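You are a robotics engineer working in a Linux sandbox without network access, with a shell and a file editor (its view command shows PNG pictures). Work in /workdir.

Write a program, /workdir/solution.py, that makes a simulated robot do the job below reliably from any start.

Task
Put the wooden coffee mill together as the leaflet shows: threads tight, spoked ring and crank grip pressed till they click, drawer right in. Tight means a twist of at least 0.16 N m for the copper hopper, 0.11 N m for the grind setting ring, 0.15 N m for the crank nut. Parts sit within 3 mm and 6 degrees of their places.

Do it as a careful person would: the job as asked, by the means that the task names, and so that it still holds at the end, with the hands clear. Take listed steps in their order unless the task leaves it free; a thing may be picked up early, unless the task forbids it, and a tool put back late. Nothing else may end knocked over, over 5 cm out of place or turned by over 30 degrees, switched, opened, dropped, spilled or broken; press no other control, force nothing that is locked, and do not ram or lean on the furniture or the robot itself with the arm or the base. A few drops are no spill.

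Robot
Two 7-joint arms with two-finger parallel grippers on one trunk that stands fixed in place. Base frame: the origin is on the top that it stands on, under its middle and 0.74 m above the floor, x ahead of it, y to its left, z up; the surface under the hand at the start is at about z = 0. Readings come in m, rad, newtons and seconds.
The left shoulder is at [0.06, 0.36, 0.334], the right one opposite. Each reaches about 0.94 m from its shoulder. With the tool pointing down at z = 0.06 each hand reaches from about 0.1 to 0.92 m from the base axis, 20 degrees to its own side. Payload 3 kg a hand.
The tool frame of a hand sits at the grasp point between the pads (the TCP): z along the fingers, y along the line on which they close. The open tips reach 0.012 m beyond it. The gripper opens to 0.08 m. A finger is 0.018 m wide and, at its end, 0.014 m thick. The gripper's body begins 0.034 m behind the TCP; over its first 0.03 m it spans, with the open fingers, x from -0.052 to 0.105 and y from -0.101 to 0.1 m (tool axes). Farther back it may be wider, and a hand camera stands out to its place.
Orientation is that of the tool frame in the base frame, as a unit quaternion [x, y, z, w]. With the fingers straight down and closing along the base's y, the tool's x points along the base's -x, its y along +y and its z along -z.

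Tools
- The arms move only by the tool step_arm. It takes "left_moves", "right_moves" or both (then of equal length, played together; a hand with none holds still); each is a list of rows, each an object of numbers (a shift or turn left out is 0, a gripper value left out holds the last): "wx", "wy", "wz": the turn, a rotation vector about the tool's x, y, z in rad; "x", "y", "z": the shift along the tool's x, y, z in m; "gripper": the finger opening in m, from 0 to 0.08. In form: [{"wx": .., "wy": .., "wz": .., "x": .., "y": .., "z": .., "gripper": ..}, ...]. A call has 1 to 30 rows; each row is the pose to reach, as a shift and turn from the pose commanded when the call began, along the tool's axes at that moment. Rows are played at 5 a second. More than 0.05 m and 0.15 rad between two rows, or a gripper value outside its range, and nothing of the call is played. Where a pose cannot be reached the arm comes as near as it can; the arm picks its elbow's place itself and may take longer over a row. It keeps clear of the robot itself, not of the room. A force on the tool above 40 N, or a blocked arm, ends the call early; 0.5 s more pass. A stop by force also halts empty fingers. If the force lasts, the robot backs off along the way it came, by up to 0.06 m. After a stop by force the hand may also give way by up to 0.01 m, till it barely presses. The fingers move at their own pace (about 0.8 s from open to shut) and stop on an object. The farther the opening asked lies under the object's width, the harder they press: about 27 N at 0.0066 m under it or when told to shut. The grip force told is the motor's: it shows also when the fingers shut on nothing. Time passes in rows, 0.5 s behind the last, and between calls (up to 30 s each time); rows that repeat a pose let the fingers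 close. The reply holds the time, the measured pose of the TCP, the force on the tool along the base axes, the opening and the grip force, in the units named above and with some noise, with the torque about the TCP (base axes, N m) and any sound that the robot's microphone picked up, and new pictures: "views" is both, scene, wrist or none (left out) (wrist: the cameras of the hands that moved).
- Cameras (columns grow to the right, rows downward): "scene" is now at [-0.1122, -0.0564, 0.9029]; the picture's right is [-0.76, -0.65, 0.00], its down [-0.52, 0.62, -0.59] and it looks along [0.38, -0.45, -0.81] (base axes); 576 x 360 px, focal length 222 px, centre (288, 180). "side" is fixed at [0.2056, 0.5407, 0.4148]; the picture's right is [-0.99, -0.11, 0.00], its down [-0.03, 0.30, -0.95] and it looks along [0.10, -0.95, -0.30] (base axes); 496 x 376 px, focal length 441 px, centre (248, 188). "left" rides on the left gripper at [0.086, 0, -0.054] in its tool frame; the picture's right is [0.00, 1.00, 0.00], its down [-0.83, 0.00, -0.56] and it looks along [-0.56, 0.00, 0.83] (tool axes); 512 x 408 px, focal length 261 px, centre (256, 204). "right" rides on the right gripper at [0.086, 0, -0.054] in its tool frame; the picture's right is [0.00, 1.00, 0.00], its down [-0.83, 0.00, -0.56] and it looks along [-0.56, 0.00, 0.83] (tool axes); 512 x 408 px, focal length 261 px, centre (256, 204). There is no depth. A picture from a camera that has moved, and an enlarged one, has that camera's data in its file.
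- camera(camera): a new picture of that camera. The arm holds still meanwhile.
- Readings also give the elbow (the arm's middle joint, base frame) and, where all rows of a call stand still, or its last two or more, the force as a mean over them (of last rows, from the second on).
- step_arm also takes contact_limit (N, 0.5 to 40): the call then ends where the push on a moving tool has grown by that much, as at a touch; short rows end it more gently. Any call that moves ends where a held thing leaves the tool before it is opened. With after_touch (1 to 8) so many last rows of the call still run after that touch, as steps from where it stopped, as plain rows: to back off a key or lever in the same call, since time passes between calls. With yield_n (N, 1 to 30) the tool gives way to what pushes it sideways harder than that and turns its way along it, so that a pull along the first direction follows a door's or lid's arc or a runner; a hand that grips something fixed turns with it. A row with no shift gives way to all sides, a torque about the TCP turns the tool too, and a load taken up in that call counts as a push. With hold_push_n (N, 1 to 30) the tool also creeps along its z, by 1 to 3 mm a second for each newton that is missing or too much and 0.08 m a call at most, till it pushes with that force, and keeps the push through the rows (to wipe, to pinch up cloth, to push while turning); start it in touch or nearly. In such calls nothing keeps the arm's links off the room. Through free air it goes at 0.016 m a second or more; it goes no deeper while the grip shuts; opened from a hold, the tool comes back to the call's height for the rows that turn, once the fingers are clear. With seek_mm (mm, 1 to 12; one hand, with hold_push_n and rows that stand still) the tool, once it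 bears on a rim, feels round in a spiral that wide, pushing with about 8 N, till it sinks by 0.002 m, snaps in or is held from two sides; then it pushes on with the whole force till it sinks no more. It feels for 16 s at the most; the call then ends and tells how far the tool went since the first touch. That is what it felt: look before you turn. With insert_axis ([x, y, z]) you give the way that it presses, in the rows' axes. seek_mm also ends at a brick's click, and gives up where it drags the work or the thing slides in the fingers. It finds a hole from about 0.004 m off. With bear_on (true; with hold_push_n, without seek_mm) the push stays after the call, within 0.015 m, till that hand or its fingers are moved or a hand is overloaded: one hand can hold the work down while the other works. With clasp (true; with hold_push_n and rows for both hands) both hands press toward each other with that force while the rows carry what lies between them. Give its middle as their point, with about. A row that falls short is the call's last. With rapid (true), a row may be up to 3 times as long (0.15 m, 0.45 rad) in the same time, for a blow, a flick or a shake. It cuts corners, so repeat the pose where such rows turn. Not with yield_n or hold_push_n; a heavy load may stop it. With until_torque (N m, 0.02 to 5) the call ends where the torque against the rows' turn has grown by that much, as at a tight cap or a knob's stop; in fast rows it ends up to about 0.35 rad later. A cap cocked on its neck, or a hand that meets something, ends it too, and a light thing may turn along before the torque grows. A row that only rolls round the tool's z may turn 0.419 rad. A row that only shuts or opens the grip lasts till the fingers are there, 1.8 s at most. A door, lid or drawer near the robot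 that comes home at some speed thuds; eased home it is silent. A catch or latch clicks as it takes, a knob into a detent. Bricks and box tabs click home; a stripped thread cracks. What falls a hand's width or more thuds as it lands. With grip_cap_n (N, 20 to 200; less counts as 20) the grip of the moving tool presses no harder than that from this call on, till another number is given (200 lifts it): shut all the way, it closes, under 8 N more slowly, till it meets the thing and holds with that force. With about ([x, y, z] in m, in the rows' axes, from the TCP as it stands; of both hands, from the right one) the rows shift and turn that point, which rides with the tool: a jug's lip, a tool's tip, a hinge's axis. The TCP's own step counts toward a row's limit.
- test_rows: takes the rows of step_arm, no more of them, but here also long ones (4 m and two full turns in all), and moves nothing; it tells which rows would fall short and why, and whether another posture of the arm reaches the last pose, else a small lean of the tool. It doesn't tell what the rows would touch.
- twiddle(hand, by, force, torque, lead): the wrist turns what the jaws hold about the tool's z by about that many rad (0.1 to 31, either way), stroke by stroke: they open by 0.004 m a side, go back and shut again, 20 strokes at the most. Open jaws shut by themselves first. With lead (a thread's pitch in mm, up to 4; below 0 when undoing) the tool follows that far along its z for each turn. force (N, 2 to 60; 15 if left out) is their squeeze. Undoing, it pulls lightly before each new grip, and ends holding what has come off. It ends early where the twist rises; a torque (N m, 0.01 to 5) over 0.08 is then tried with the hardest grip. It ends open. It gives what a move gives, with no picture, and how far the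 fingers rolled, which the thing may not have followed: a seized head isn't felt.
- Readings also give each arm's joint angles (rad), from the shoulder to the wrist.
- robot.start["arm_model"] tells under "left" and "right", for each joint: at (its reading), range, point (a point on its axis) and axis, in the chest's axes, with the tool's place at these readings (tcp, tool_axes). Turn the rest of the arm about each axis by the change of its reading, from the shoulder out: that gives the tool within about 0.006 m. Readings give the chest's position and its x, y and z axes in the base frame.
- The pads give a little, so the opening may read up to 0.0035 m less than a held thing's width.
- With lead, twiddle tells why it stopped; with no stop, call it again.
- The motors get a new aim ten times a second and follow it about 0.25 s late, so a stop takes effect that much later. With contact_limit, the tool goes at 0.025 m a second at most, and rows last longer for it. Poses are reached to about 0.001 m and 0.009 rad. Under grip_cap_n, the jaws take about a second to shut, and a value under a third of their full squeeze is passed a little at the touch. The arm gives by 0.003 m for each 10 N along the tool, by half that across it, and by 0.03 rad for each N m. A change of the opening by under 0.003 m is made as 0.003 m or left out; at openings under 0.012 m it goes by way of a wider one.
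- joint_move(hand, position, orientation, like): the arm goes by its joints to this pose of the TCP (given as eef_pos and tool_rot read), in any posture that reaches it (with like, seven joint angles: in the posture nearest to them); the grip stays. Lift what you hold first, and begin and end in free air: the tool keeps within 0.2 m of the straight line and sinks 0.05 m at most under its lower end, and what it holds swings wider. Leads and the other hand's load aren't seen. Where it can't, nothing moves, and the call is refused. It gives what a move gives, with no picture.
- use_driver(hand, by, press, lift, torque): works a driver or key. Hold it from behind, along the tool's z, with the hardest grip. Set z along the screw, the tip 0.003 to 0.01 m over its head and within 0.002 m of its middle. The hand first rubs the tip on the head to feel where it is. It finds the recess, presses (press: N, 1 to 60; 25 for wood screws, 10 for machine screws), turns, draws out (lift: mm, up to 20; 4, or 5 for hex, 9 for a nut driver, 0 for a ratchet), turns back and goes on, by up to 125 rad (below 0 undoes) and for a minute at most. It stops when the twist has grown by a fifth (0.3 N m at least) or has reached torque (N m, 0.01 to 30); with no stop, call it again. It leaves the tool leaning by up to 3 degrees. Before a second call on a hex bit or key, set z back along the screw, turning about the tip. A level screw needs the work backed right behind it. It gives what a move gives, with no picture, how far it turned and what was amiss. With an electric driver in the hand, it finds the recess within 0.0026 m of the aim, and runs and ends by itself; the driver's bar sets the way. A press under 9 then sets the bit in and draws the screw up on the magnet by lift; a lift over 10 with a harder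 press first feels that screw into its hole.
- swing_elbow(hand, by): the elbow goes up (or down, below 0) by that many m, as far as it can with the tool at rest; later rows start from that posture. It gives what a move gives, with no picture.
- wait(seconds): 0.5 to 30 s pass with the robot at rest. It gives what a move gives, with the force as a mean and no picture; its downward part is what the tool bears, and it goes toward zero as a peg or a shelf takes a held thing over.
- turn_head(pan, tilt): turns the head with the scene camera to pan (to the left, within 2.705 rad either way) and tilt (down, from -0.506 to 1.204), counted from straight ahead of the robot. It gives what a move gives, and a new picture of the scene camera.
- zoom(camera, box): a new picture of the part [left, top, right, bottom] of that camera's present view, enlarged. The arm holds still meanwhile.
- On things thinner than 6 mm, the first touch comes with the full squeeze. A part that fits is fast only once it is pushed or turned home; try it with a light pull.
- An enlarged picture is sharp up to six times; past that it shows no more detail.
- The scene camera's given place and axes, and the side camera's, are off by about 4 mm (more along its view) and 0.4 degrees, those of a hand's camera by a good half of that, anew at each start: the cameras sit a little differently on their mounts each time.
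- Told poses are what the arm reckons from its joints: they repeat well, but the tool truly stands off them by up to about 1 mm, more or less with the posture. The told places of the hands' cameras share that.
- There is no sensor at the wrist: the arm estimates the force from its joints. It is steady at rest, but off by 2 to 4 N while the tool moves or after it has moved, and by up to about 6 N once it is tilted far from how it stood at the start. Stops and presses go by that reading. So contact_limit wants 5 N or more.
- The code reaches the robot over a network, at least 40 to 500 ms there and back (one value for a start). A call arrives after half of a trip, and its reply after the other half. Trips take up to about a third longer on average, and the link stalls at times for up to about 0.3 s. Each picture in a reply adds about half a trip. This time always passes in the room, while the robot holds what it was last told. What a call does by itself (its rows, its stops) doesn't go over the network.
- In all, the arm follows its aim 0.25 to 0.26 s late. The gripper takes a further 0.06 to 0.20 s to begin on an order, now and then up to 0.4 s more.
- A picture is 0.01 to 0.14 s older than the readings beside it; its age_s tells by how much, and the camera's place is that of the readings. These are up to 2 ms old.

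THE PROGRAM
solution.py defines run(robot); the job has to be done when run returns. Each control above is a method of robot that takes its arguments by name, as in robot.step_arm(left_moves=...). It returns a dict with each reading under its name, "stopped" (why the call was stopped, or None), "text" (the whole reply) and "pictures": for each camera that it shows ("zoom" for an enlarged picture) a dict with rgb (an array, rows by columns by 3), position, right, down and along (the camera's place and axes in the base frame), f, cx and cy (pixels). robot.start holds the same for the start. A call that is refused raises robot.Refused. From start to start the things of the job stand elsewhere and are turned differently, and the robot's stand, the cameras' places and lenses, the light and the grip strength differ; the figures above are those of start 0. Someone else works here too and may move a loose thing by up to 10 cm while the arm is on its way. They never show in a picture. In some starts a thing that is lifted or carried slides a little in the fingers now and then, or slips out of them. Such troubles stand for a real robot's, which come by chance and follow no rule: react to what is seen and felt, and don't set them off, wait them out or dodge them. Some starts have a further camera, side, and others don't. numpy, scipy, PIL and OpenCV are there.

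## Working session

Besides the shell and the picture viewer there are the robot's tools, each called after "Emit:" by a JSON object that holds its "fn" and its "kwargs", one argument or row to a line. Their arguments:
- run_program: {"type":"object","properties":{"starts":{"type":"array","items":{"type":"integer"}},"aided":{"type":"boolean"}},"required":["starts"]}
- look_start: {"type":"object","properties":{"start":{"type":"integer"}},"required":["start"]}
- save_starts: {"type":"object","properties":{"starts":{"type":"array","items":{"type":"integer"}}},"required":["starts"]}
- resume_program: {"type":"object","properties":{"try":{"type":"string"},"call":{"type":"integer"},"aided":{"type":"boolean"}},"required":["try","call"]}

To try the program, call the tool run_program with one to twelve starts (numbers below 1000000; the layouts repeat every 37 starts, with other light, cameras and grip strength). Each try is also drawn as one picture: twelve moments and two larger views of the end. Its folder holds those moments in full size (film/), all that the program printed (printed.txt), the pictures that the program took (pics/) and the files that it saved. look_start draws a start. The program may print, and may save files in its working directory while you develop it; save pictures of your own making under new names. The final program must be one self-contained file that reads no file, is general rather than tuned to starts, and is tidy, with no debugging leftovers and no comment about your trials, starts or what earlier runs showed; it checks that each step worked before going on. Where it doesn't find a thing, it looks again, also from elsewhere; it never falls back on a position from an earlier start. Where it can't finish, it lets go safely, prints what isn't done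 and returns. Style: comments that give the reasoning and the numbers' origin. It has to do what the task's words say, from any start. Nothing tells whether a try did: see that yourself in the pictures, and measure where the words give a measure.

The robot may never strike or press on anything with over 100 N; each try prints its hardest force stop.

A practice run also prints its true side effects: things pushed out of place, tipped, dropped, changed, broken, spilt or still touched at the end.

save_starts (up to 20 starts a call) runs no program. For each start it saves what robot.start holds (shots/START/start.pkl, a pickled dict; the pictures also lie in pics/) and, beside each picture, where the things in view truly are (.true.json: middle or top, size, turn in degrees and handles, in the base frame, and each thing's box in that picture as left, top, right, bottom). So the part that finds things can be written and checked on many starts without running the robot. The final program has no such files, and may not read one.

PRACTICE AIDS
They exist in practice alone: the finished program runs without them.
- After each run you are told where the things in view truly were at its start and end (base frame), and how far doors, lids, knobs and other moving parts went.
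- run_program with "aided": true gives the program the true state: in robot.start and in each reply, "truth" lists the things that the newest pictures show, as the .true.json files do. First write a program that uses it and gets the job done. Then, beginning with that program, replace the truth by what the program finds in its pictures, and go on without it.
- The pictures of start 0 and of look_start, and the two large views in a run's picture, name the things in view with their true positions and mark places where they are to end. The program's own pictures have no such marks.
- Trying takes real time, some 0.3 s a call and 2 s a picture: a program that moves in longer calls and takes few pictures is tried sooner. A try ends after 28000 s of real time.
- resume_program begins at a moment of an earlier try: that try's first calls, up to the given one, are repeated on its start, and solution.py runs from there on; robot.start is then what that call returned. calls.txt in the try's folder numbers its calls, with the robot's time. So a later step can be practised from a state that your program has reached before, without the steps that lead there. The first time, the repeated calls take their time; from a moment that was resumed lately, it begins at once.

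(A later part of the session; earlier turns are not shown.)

View /workdir/dev/o.png

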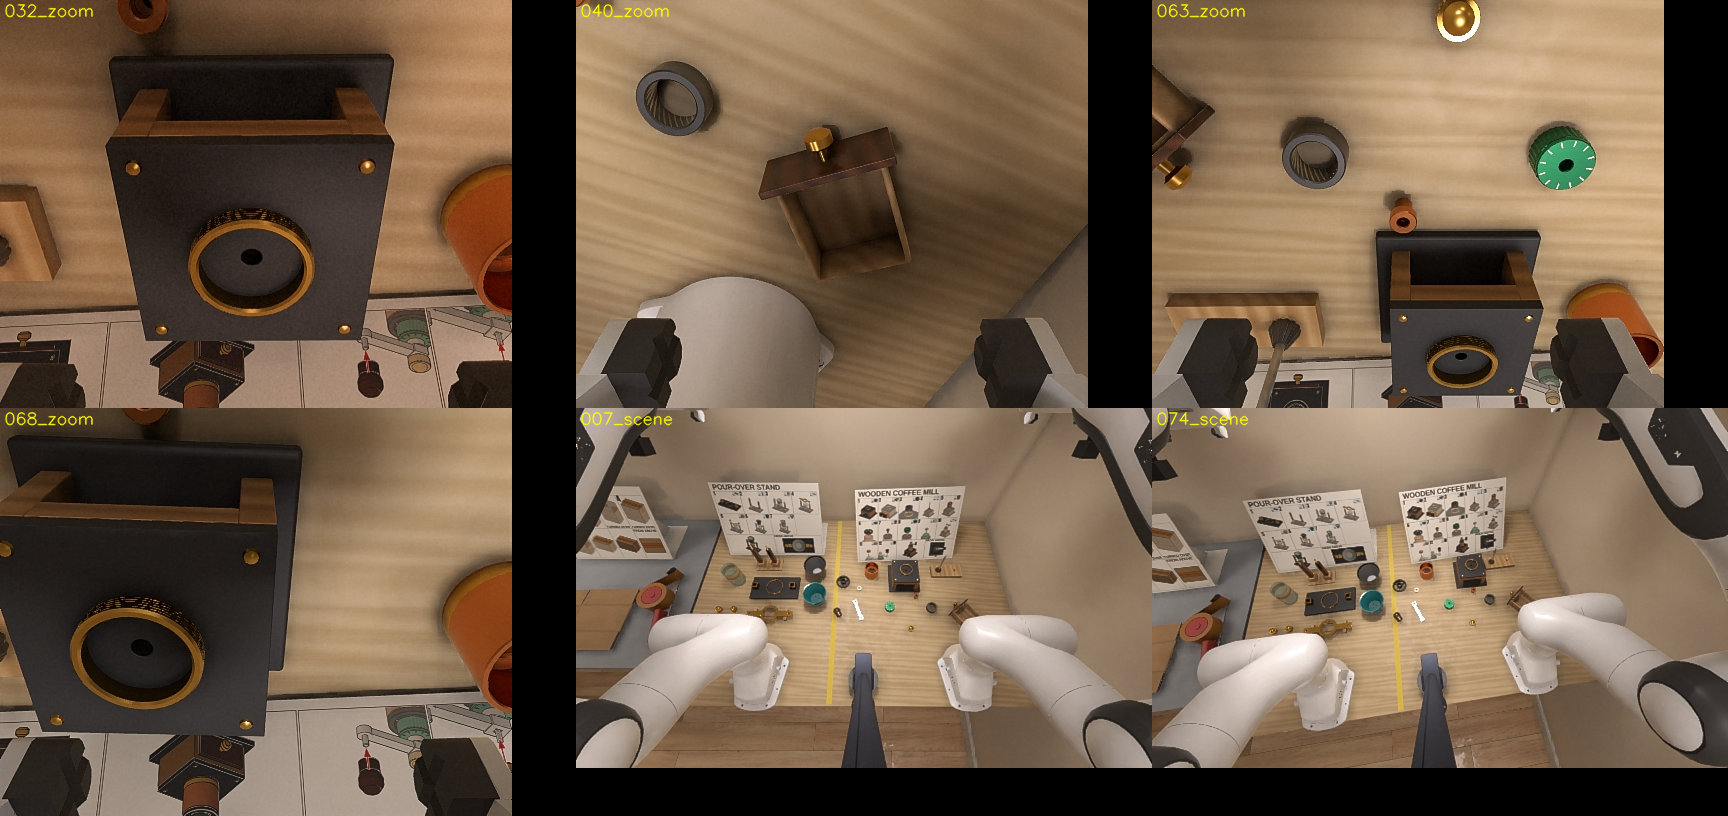

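```bash
cd /workdir; grep -h -o "head error \[[^]]*\]" runs/04[2-9]*/printed.txt | python3 -c "
import sys,re,numpy as np
v=np.array([[float(x) for x in re.findall(r'-?\d+\.?\d*',l)[:2]] for l in sys.stdin]); print(len(v),np.sort(np.hypot(*v.T))[-8:].round(1))"; cat runs/04[2-9]*/printed.txt runs/05*/printed.txt | grep -E '^Trouble' | sort | uniq -c | sort -rn; awk '{print $1,$2,$4}' runs/051_start85/calls.txt | sed -n 345,480p | tr '\n' ';'
```

```text
53 [11.1 11.5 12.3 12.7 12.9 13.  13.1 13.2]
     12 Trouble: no hand can take the crank spacer to its place. Trying again.
     11 Trouble: the mill is not where it was. Trying again.
     11 Trouble: the drawer caught on its way in. Trying again.
      7 Trouble: the crank grip is not where it was. Trying again.
      7 Trouble: the bronze bush is nowhere to be seen. Trying again.
      6 Trouble: the spoked ring has sprung out of its catch. Trying again.
      6 Trouble: the hand met something on its way to the crank grip. Trying again.
      6 Trouble: no camera gets a view of the mill. Trying again.
      6 Trouble: a catch has sprung open. Trying again.
      5 Trouble: the right arm was stopped on its way. Trying again.
      5 Trouble: the grind setting ring is not screwed right down. Trying again.
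      5 Trouble: the drawer slipped out of the fingers. Trying again.
      5 Trouble: the crank grip is not seen in its place. Trying again.
      5 Trouble: the burr shaft is nowhere to be seen. Trying again.
      5 Trouble: no hand can take the crank nut to its place. Trying again.
      4 Trouble: the fingers did not close on the ring burr. Trying again.
      4 Trouble: the fingers did not close on the crank spacer. Trying again.
      4 Trouble: the crank nut slipped out of the fingers. Trying again.
      4 Trouble: no way to bring the drawer. Trying again.
      3 Trouble: the ring burr is nowhere to be seen. Trying again.
      3 Trouble: the hand met something on its way to the drawer. Trying again.
      3 Trouble: the crank does not go down to its place. Trying again.
      3 Trouble: the bronze bush slipped out of the fingers. Trying again.
      3 Trouble: the bronze bush is not where it was. Trying again.
      3 Trouble: no way to bring the grind setting ring. Trying again.
      2 Trouble: the ring burr slipped out of the fingers. Trying again.
      2 Trouble: the left arm was stopped on its way. Trying again.
      2 Trouble: the fingers did not close on the copper hopper. Trying again.
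      2 Trouble: the crank's pin is not where it was. Trying again.
      2 Trouble: the crank slipped out of the fingers. Trying again.
      2 Trouble: the crank grip slipped out of the fingers. Trying again.
      2 Trouble: the copper hopper slipped out of the fingers. Trying again.
      1 Trouble: the spoked ring slipped out of the fingers. Trying again.
      1 Trouble: the hand met something on its way to the grind setting ring. Trying again.
      1 Trouble: the hand met something on its way to the bronze bush. Trying again.
      1 Trouble: the grind setting ring slipped out of the fingers. Trying again.
      1 Trouble: the grind setting ring is not where it was. Trying again.
      1 Trouble: the fingers did not close on the grind setting ring. Trying again.
      1 Trouble: the fingers did not close on the drawer. Trying again.
      1 Trouble: the fingers did not close on the bronze bush. Trying again.
      1 Trouble: the drawer is not where it was. Trying again.
      1 Trouble: the drawer does not sit in the fingers as it was taken. Trying again.
      1 Trouble: the crank spacer slipped out of the fingers. Trying again.
      1 Trouble: the crank does not point as in the leaflet. Trying again.
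      1 Trouble: the copper hopper is not where it was. Trying again.
      1 Trouble: the burr shaft slipped out of the fingers. Trying again.
      1 Trouble: the burr shaft does not sit in the fingers as it was taken. Trying again.
      1 Trouble: no free way for the right arm. Trying again.
      1 Trouble: no click was heard. Trying again.
345 897.0 joint_move;346 899.3 joint_move;347 900.6 step_arm;348 903.5 joint_move;349 906.3 joint_move;350 907.9 joint_move;351 909.3 wait;352 909.7 zoom;353 911.3 step_arm;354 914.2 step_arm;355 915.7 step_arm;356 917.9 step_arm;357 920.7 joint_move;358 922.0 joint_move;359 923.4 wait;360 923.8 zoom;361 924.6 zoom;362 927.5 zoom;363 929.0 step_arm;364 935.7 step_arm;365 937.9 step_arm;366 939.0 step_arm;367 941.8 step_arm;368 944.1 step_arm;369 945.6 step_arm;370 947.1 wait;371 947.5 zoom;372 948.3 zoom;373 951.2 zoom;374 952.6 step_arm;375 959.0 step_arm;376 961.2 step_arm;377 962.3 step_arm;378 965.3 step_arm;379 967.8 step_arm;380 968.9 step_arm;381 971.6 step_arm;382 973.8 step_arm;383 975.3 step_arm;384 976.8 wait;385 977.2 zoom;386 977.9 zoom;387 980.9 zoom;388 982.5 step_arm;389 988.7 step_arm;390 991.0 step_arm;391 992.1 step_arm;392 995.0 step_arm;393 997.4 step_arm;394 998.5 step_arm;395 1001.2 step_arm;396 1003.4 step_arm;397 1004.5 step_arm;398 1007.4 step_arm;399 1009.7 step_arm;400 1010.8 step_arm;401 1014.0 step_arm;402 1016.2 step_arm;403 1017.7 step_arm;404 1019.1 wait;405 1019.5 zoom;406 1020.3 zoom;407 1023.1 zoom;408 1024.8 step_arm;409 1028.4 step_arm;410 1030.9 step_arm;411 1036.1 step_arm;412 1038.5 step_arm;413 1039.7 step_arm;414 1042.3 step_arm;415 1044.9 step_arm;416 1046.0 step_arm;417 1049.0 step_arm;418 1051.5 step_arm;419 1052.6 step_arm;420 1055.5 step_arm;421 1058.0 step_arm;422 1059.0 step_arm;423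 1062.0 step_arm;424 1064.2 step_arm;425 1065.7 step_arm;426 1067.0 wait;427 1067.4 zoom;428 1068.2 zoom;429 1071.1 zoom;430 1072.5 step_arm;431 1078.9 step_arm;432 1081.2 step_arm;433 1082.3 step_arm;434 1085.2 step_arm;435 1087.5 step_arm;436 1088.6 step_arm;437 1091.3 step_arm;438 1093.9 step_arm;439 1095.3 step_arm;440 1096.8 wait;441 1097.1 zoom;442 1097.9 zoom;443 1100.8 zoom;444 1102.3 step_arm;445 1105.8 step_arm;446 1108.3 step_arm;447 1109.5 step_arm;448 1112.3 step_arm;449 1114.7 step_arm;450 1115.8 step_arm;451 1118.8 step_arm;452 1124.6 step_arm;453 1126.9 step_arm;454 1128.4 step_arm;455 1129.7 joint_move;456 1132.6 joint_move;457 1133.7 step_arm;458 1140.8 step_arm;459 1142.2 step_arm;460 1144.3 step_arm;461 1146.0 step_arm;462 1147.5 joint_move;463 1150.0 joint_move;464 1151.3 wait;465 1151.8 zoom;466 1154.2 zoom;467 1160.0 joint_move;468 1162.7 joint_move;469 1164.8 joint_move;470 1167.1 joint_move;471 1169.6 joint_move;472 1170.9 wait;473 1171.3 zoom;474 1174.0 zoom;475 1176.5 joint_move;476 1178.7 joint_move;477 1180.3 step_arm;478 1183.5 joint_move;479 1186.7 joint_move;480 1188.2 wait;
```

```bash
cd /workdir; wc -l dev/src/*.py
```

```text
   167 dev/src/10_geom.py
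   131 dev/src/15_solids.py
   167 dev/src/20_parts.py
   400 dev/src/30_arm.py
   209 dev/src/40_vision.py
   122 dev/src/45_scan.py
   158 dev/src/50_cell.py
   272 dev/src/55_planning.py
   240 dev/src/60_handling.py
   298 dev/src/65_survey.py
   622 dev/src/70_job.py
  2786 total
```

```bash
cd /workdir; cat dev/src/60_handling.py
```

```text
# --------------------------------------------------------------------------------------
# Taking parts and setting them down.
# --------------------------------------------------------------------------------------
TOUCH = 7.0                 # N; the force reading is off by up to 4 N on the move


class Hands(Planner):
    # ---- moving ----
    def go(self, way):
        """Brings an arm to the beginning of a way, with the other arm parked."""
        way.arm.other.park()
        if way.arm.load is None and abs(way.arm.width - way.opening) > 3 * MM:
            way.arm.fingers(way.opening)
        way.arm.travel(way.posture)
        way.arm.way_in = way.tools[:2]

    def feel(self, arm, goal, slow=0.0, limit=TOUCH):
        """Goes straight to a pose, ending at a touch; gives how far it stayed short.

        A stop comes a quarter of a second late, so the last stretch is done in short rows.
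        The force reading can stop the hand in free air, so a stop counts only if the next
        try gets no farther."""
        short = np.inf
        for _ in range(5):
            far, start, tools = norm((goal - arm.command)[:3, 3]), arm.command, []
            if far > slow + 2 * MM and short == np.inf:
                start = pose(goal[:3, 3] + (start - goal)[:3, 3] * slow / far, goal[:3, :3])
                tools = between(arm.command, start, 0.01, 0.05)
            tools += between(start, goal, 0.8 * MM, 0.05)
            stopped = any(arm.play(tools[k:k + MAX_ROWS], contact_limit=limit)["stopped"]
                          for k in range(0, len(tools), MAX_ROWS))
            before, short = short, norm((goal - arm.tool)[:3, 3])
            if not stopped or before - short < 0.7 * MM:
                break
        return short

    # ---- looking ----
    def face(self, point, distance, arms, headings=YAWS):
        """Takes a hand camera to where it looks down at a point along one of the headings.

        Gives the arm, or None if none gets there."""
        options = []
        for arm in arms:
            ahead = carry(self.cell.mount[arm], (0, 0, distance))
            ways = [[pose(point, hand_rot(heading, pitch * DEG)) @ pose(-ahead)]
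                    for heading in headings for pitch in (0, 15)]
            options.append(self.best_way(arm, ways, OPEN))
        for way in sorted(filter(None, options), key=lambda option: option.cost):
            with contextlib.suppress(NoWay):
                self.go(way)
                return way.arm
        return None

    def locate(self, thing, arm, reach=0.015):
        """Places a part anew from where the hand is."""
        cell = self.cell
        turns = 40 * DEG if thing.lies else 0 if thing.model.round else 12 * DEG
        for _ in range(3):      # a fit at the rim of the search may have caught the wrong edges
            picture = cell.look(arm, thing.middle, thing.model.size + 2 * reach)
            cell.screen(picture, [thing], arm)
            frame, share = cell.search(picture, thing.model, thing.frame, reach, turns)
            if share < GOOD_FIT:
                break
            frame[2, 3], before = thing.frame[2, 3], thing.middle
            thing.frame = frame
            if norm(thing.middle - before) < 0.7 * reach:
                return
        for lost in [thing] + [cell.things[HOLDER]] * (thing.model is SHAFT and not thing.lies):
            lost.lose(lost.middle)
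        raise Trouble(f"the {thing} is not where it was")

    def see_load(self, arm):
        """Looks how the part truly sits in the fingers; it may have slid on the pads or swung between them."""
        cell, model = self.cell, arm.load.model
        picture = cell.look(arm, carry(arm.tool @ arm.in_hand, model.middle), model.size + 0.016)
        tool = picture.tool
        frame = tool @ arm.in_hand
        askew = 3 * DEG if model is GRIP else 0.7 * DEG       # flat pads do not set a ball straight
        spread = np.array([0.6 * MM, 0.3 * MM, 0.8 * MM, askew, 2 * DEG, askew])
        seen, share = fit(picture, model, frame, tool, spread, 1.5 * MM)
        expected, needed = len(picture.outline(model, frame)[0]), share + 0.08
        if expected < FEW_POINTS:
            return
        # One picture says little about the distance, so only what weight can do is tried: a slide
        # straight down or up, and a swing between the pads. It has to fit clearly better.
        slide = max(carry(frame, model.skin)[:, 2].max() - tool[2, 3], 0) / 2      # half of what is left to slide
        tries = [best_shift(picture, model, swung(shifted(frame, -slide * UP), tool[:3, 3], swing * tool[:3, 1]),
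                            [UP], slide + 8 * MM, 0.5 * MM) for swing in np.arange(-24, 25, 3) * DEG]
        for start, _ in sorted(tries, key=lambda found: -found[1])[:3]:
            other, other_share = fit(picture, model, start, tool, 1.5 * spread, 1.2 * MM)
            other_share *= min(len(picture.outline(model, other)[0]) / expected, 1)
            if other_share > needed:
                seen, share, needed = other, other_share, other_share
        if share < GOOD_FIT:
            raise Trouble(f"the {arm.load} does not sit in the fingers as it was taken")
        arm.in_hand = inverse(tool) @ seen

    def see_mill(self, arm):
        """Places the mill anew as this arm's camera sees it; each arm's told place is off by up to 1 mm."""
        cell, model = self.cell, self.cell.assembly()
        frame = upright(*cell.mill.frame[:2, 3], 0, yaw_of(cell.mill.frame))
        picture = cell.look(arm, carry(frame, model.middle), 0.19)
        cell.screen(picture, cell.fitted, arm)
        seen, share = cell.search(picture, model, frame, 0.02, 6 * DEG)
        if share < 0.75:        # it turns along as the hopper gets tight
            seen, share = best_fit([(seen, share), cell.search(picture, model, frame, 0.03, 35 * DEG)])
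        if share < GOOD_FIT:
            raise Trouble("the mill is not where it was")
        cell.set_mill(seen)
        return picture

    def inspect(self, arms, headings=YAWS):
        """Looks at the mill from where a camera has all of it in view; gives the arm.

        Other headings and the other arm serve where these do not reach."""
        cell = self.cell
        top = max(thing.frame[2, 3] + thing.model.height for thing in cell.fitted)
        for view in ((0.21, arms, headings), (0.21, arms, YAWS), (0.21, cell.arms, YAWS), (0.27, cell.arms, YAWS)):
            arm = self.face(carry(cell.mill.frame, (0, 0, top - 0.03)), *view)
            if arm:
                self.see_mill(arm)
                return arm
        raise Trouble("no camera gets a view of the mill")

    # ---- taking and leaving ----
    def close_on(self, thing, arm, hold, tool):
        """Comes down to a part and shuts the fingers on it."""
        opening = arm.width
        arm.line(arm.short_of(tool, 0.045))
        if self.feel(arm, tool) > 3 * MM:       # a finger that lands on the part stays 6 mm short or more
            thing.failures.append((arm, hold))
            raise Trouble(f"the hand met something on its way to the {thing}")
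        arm.fingers(0)
        if not hold.least < arm.width < hold.width + 2 * MM:
            arm.fingers(opening)
            if thing in self.cell.loose():
                thing.lose(thing.middle)
            raise Trouble(f"the fingers did not close on the {thing}")
        arm.load, arm.in_hand, arm.hold = thing, inverse(arm.tool) @ thing.frame, hold
        # The fingers push the part to their middle.
        arm.in_hand[1, 3] = inverse(hold.tool)[1, 3]

    def take(self, thing, grasp):
        arm = grasp.arm
        try:
            self.go(grasp)
        except NoWay:
            thing.failures.append((arm, grasp.hold))
            raise
        self.locate(thing, arm)
        pinch = carry(thing.frame, inverse(grasp.in_hand)[:3, 3])
        frame = swung(thing.frame, pinch, grasp.skew * UP)
        tool = frame @ inverse(grasp.in_hand)
        room = swept(along([arm.command, tool], 0.015, 0.1), arm.hand_balls(grasp.opening))
        if min(self.cell.gaps(room, self.cell.standing([thing])).values()) < -MM:
            raise Trouble(f"the {thing} stands too near to something for the hand as it is")
        arm.grasp, thing.frame = grasp, frame
        self.close_on(thing, arm, grasp.hold, tool)

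    def bring(self, arm, work):
        """Lifts the load and carries it to the beginning of the best way that does the work."""
        arm.line(arm.short_of(arm.command, LIFT), 0.015)
        # The grasp may be a millimetre or so off the planned one, which uses up that much of the room.
        for least in (HAND_GAP, HAND_GAP - 1.5 * MM):
            way = self.best_way(arm, work(inverse(arm.in_hand)), arm.hold.opening, arm.load, arm.in_hand, least=least)
            if way:
                self.go(way)
                return way
        raise Trouble(f"no way to bring the {arm.load}")

    def let_go(self, arm):
        arm.load.frame, arm.load = arm.tool @ arm.in_hand, None
        arm.fingers(arm.hold.opening)

    def set_down(self, way):
        """Lowers the load along a way till it rests on the table, and leaves it there."""
        arm, thing = way.arm, way.arm.load
        spot = way.tools[-1] @ arm.in_hand
        with contextlib.suppress(Trouble):      # it is looked at again once it is down
            self.see_load(arm)
        tool = spot @ inverse(arm.in_hand)
        arm.line(shifted(tool, 0.025 * UP))
        self.feel(arm, tool, 0.008)
        self.let_go(arm)
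        thing.frame = thing.model.settled(spot)
        arm.rise(LIFT)
        self.locate(thing, arm)

    def put_back(self, arm):
        """Returns the load to where it came from; how it then stands has to be seen anew."""
        thing = arm.load
        arm.back_off()
        self.go(arm.grasp)
        down = arm.putting((0, 0, 0), thing.frame[:3, 3])
        arm.line(arm.short_of(down, 0.05))
        self.feel(arm, down, 0.02)
        self.let_go(arm)
        thing.lose(thing.middle)

    def move(self, thing, keep_clear, suits=lambda frame: True, depth=2):
        """Puts a part elsewhere on the table; tells whether there was a way."""
        grasp = self.plan_move(thing, keep_clear, suits, depth > 0)
        if grasp and grasp.in_way:
            return (self.move(grasp.in_way[0], keep_clear + [grasp.room, grasp.use.room], depth=depth - 1)
                    and self.move(thing, keep_clear, suits, depth))
        if grasp:
            self.take(thing, grasp)
            self.set_down(self.bring(grasp.arm, grasp.work))
        return grasp is not None

    def prepare(self, thing, options, work, arms):
        """Moves parts about till a hand can take this one and do its work; gives that grasp."""
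        for _ in range(10):
            grasp, uses = self.plan(thing, options, work, arms)
            if not uses:
                break

            def suits(frame):
                pairs = [(use.arm, use.hold) for use in uses[:2]]
                if tilt_of(frame) > 0.5:
                    # Laid down again, it has to point so that a leaning hand can stand it up.
                    pairs = [(arm, hold) for arm in self.cell.arms for hold in all_holds(thing.model)
                             if grasp is None and hold.rights]
                trials = (self.best_grasp(arm, thing, frame, hold, False) for arm, hold in pairs)
                return any(trial and trial.cost - trial.hold.cost < 3.5 for trial in trials)

            # Where no good hold for the work is to be had as the part stands, it is set down anew.
            if grasp is None or grasp.use.cost > uses[0].cost + STAGING_COST:
                if thing in self.cell.loose() and self.move(thing, [uses[0].room], suits):
                    continue
            if grasp is None:
                break
            in_way = grasp.in_way + grasp.use.in_way
            if not in_way:
                return grasp
            if not self.move(in_way[0], [grasp.room, grasp.use.room]):
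                break
        raise Trouble(f"no hand can take the {thing} to its place")
```

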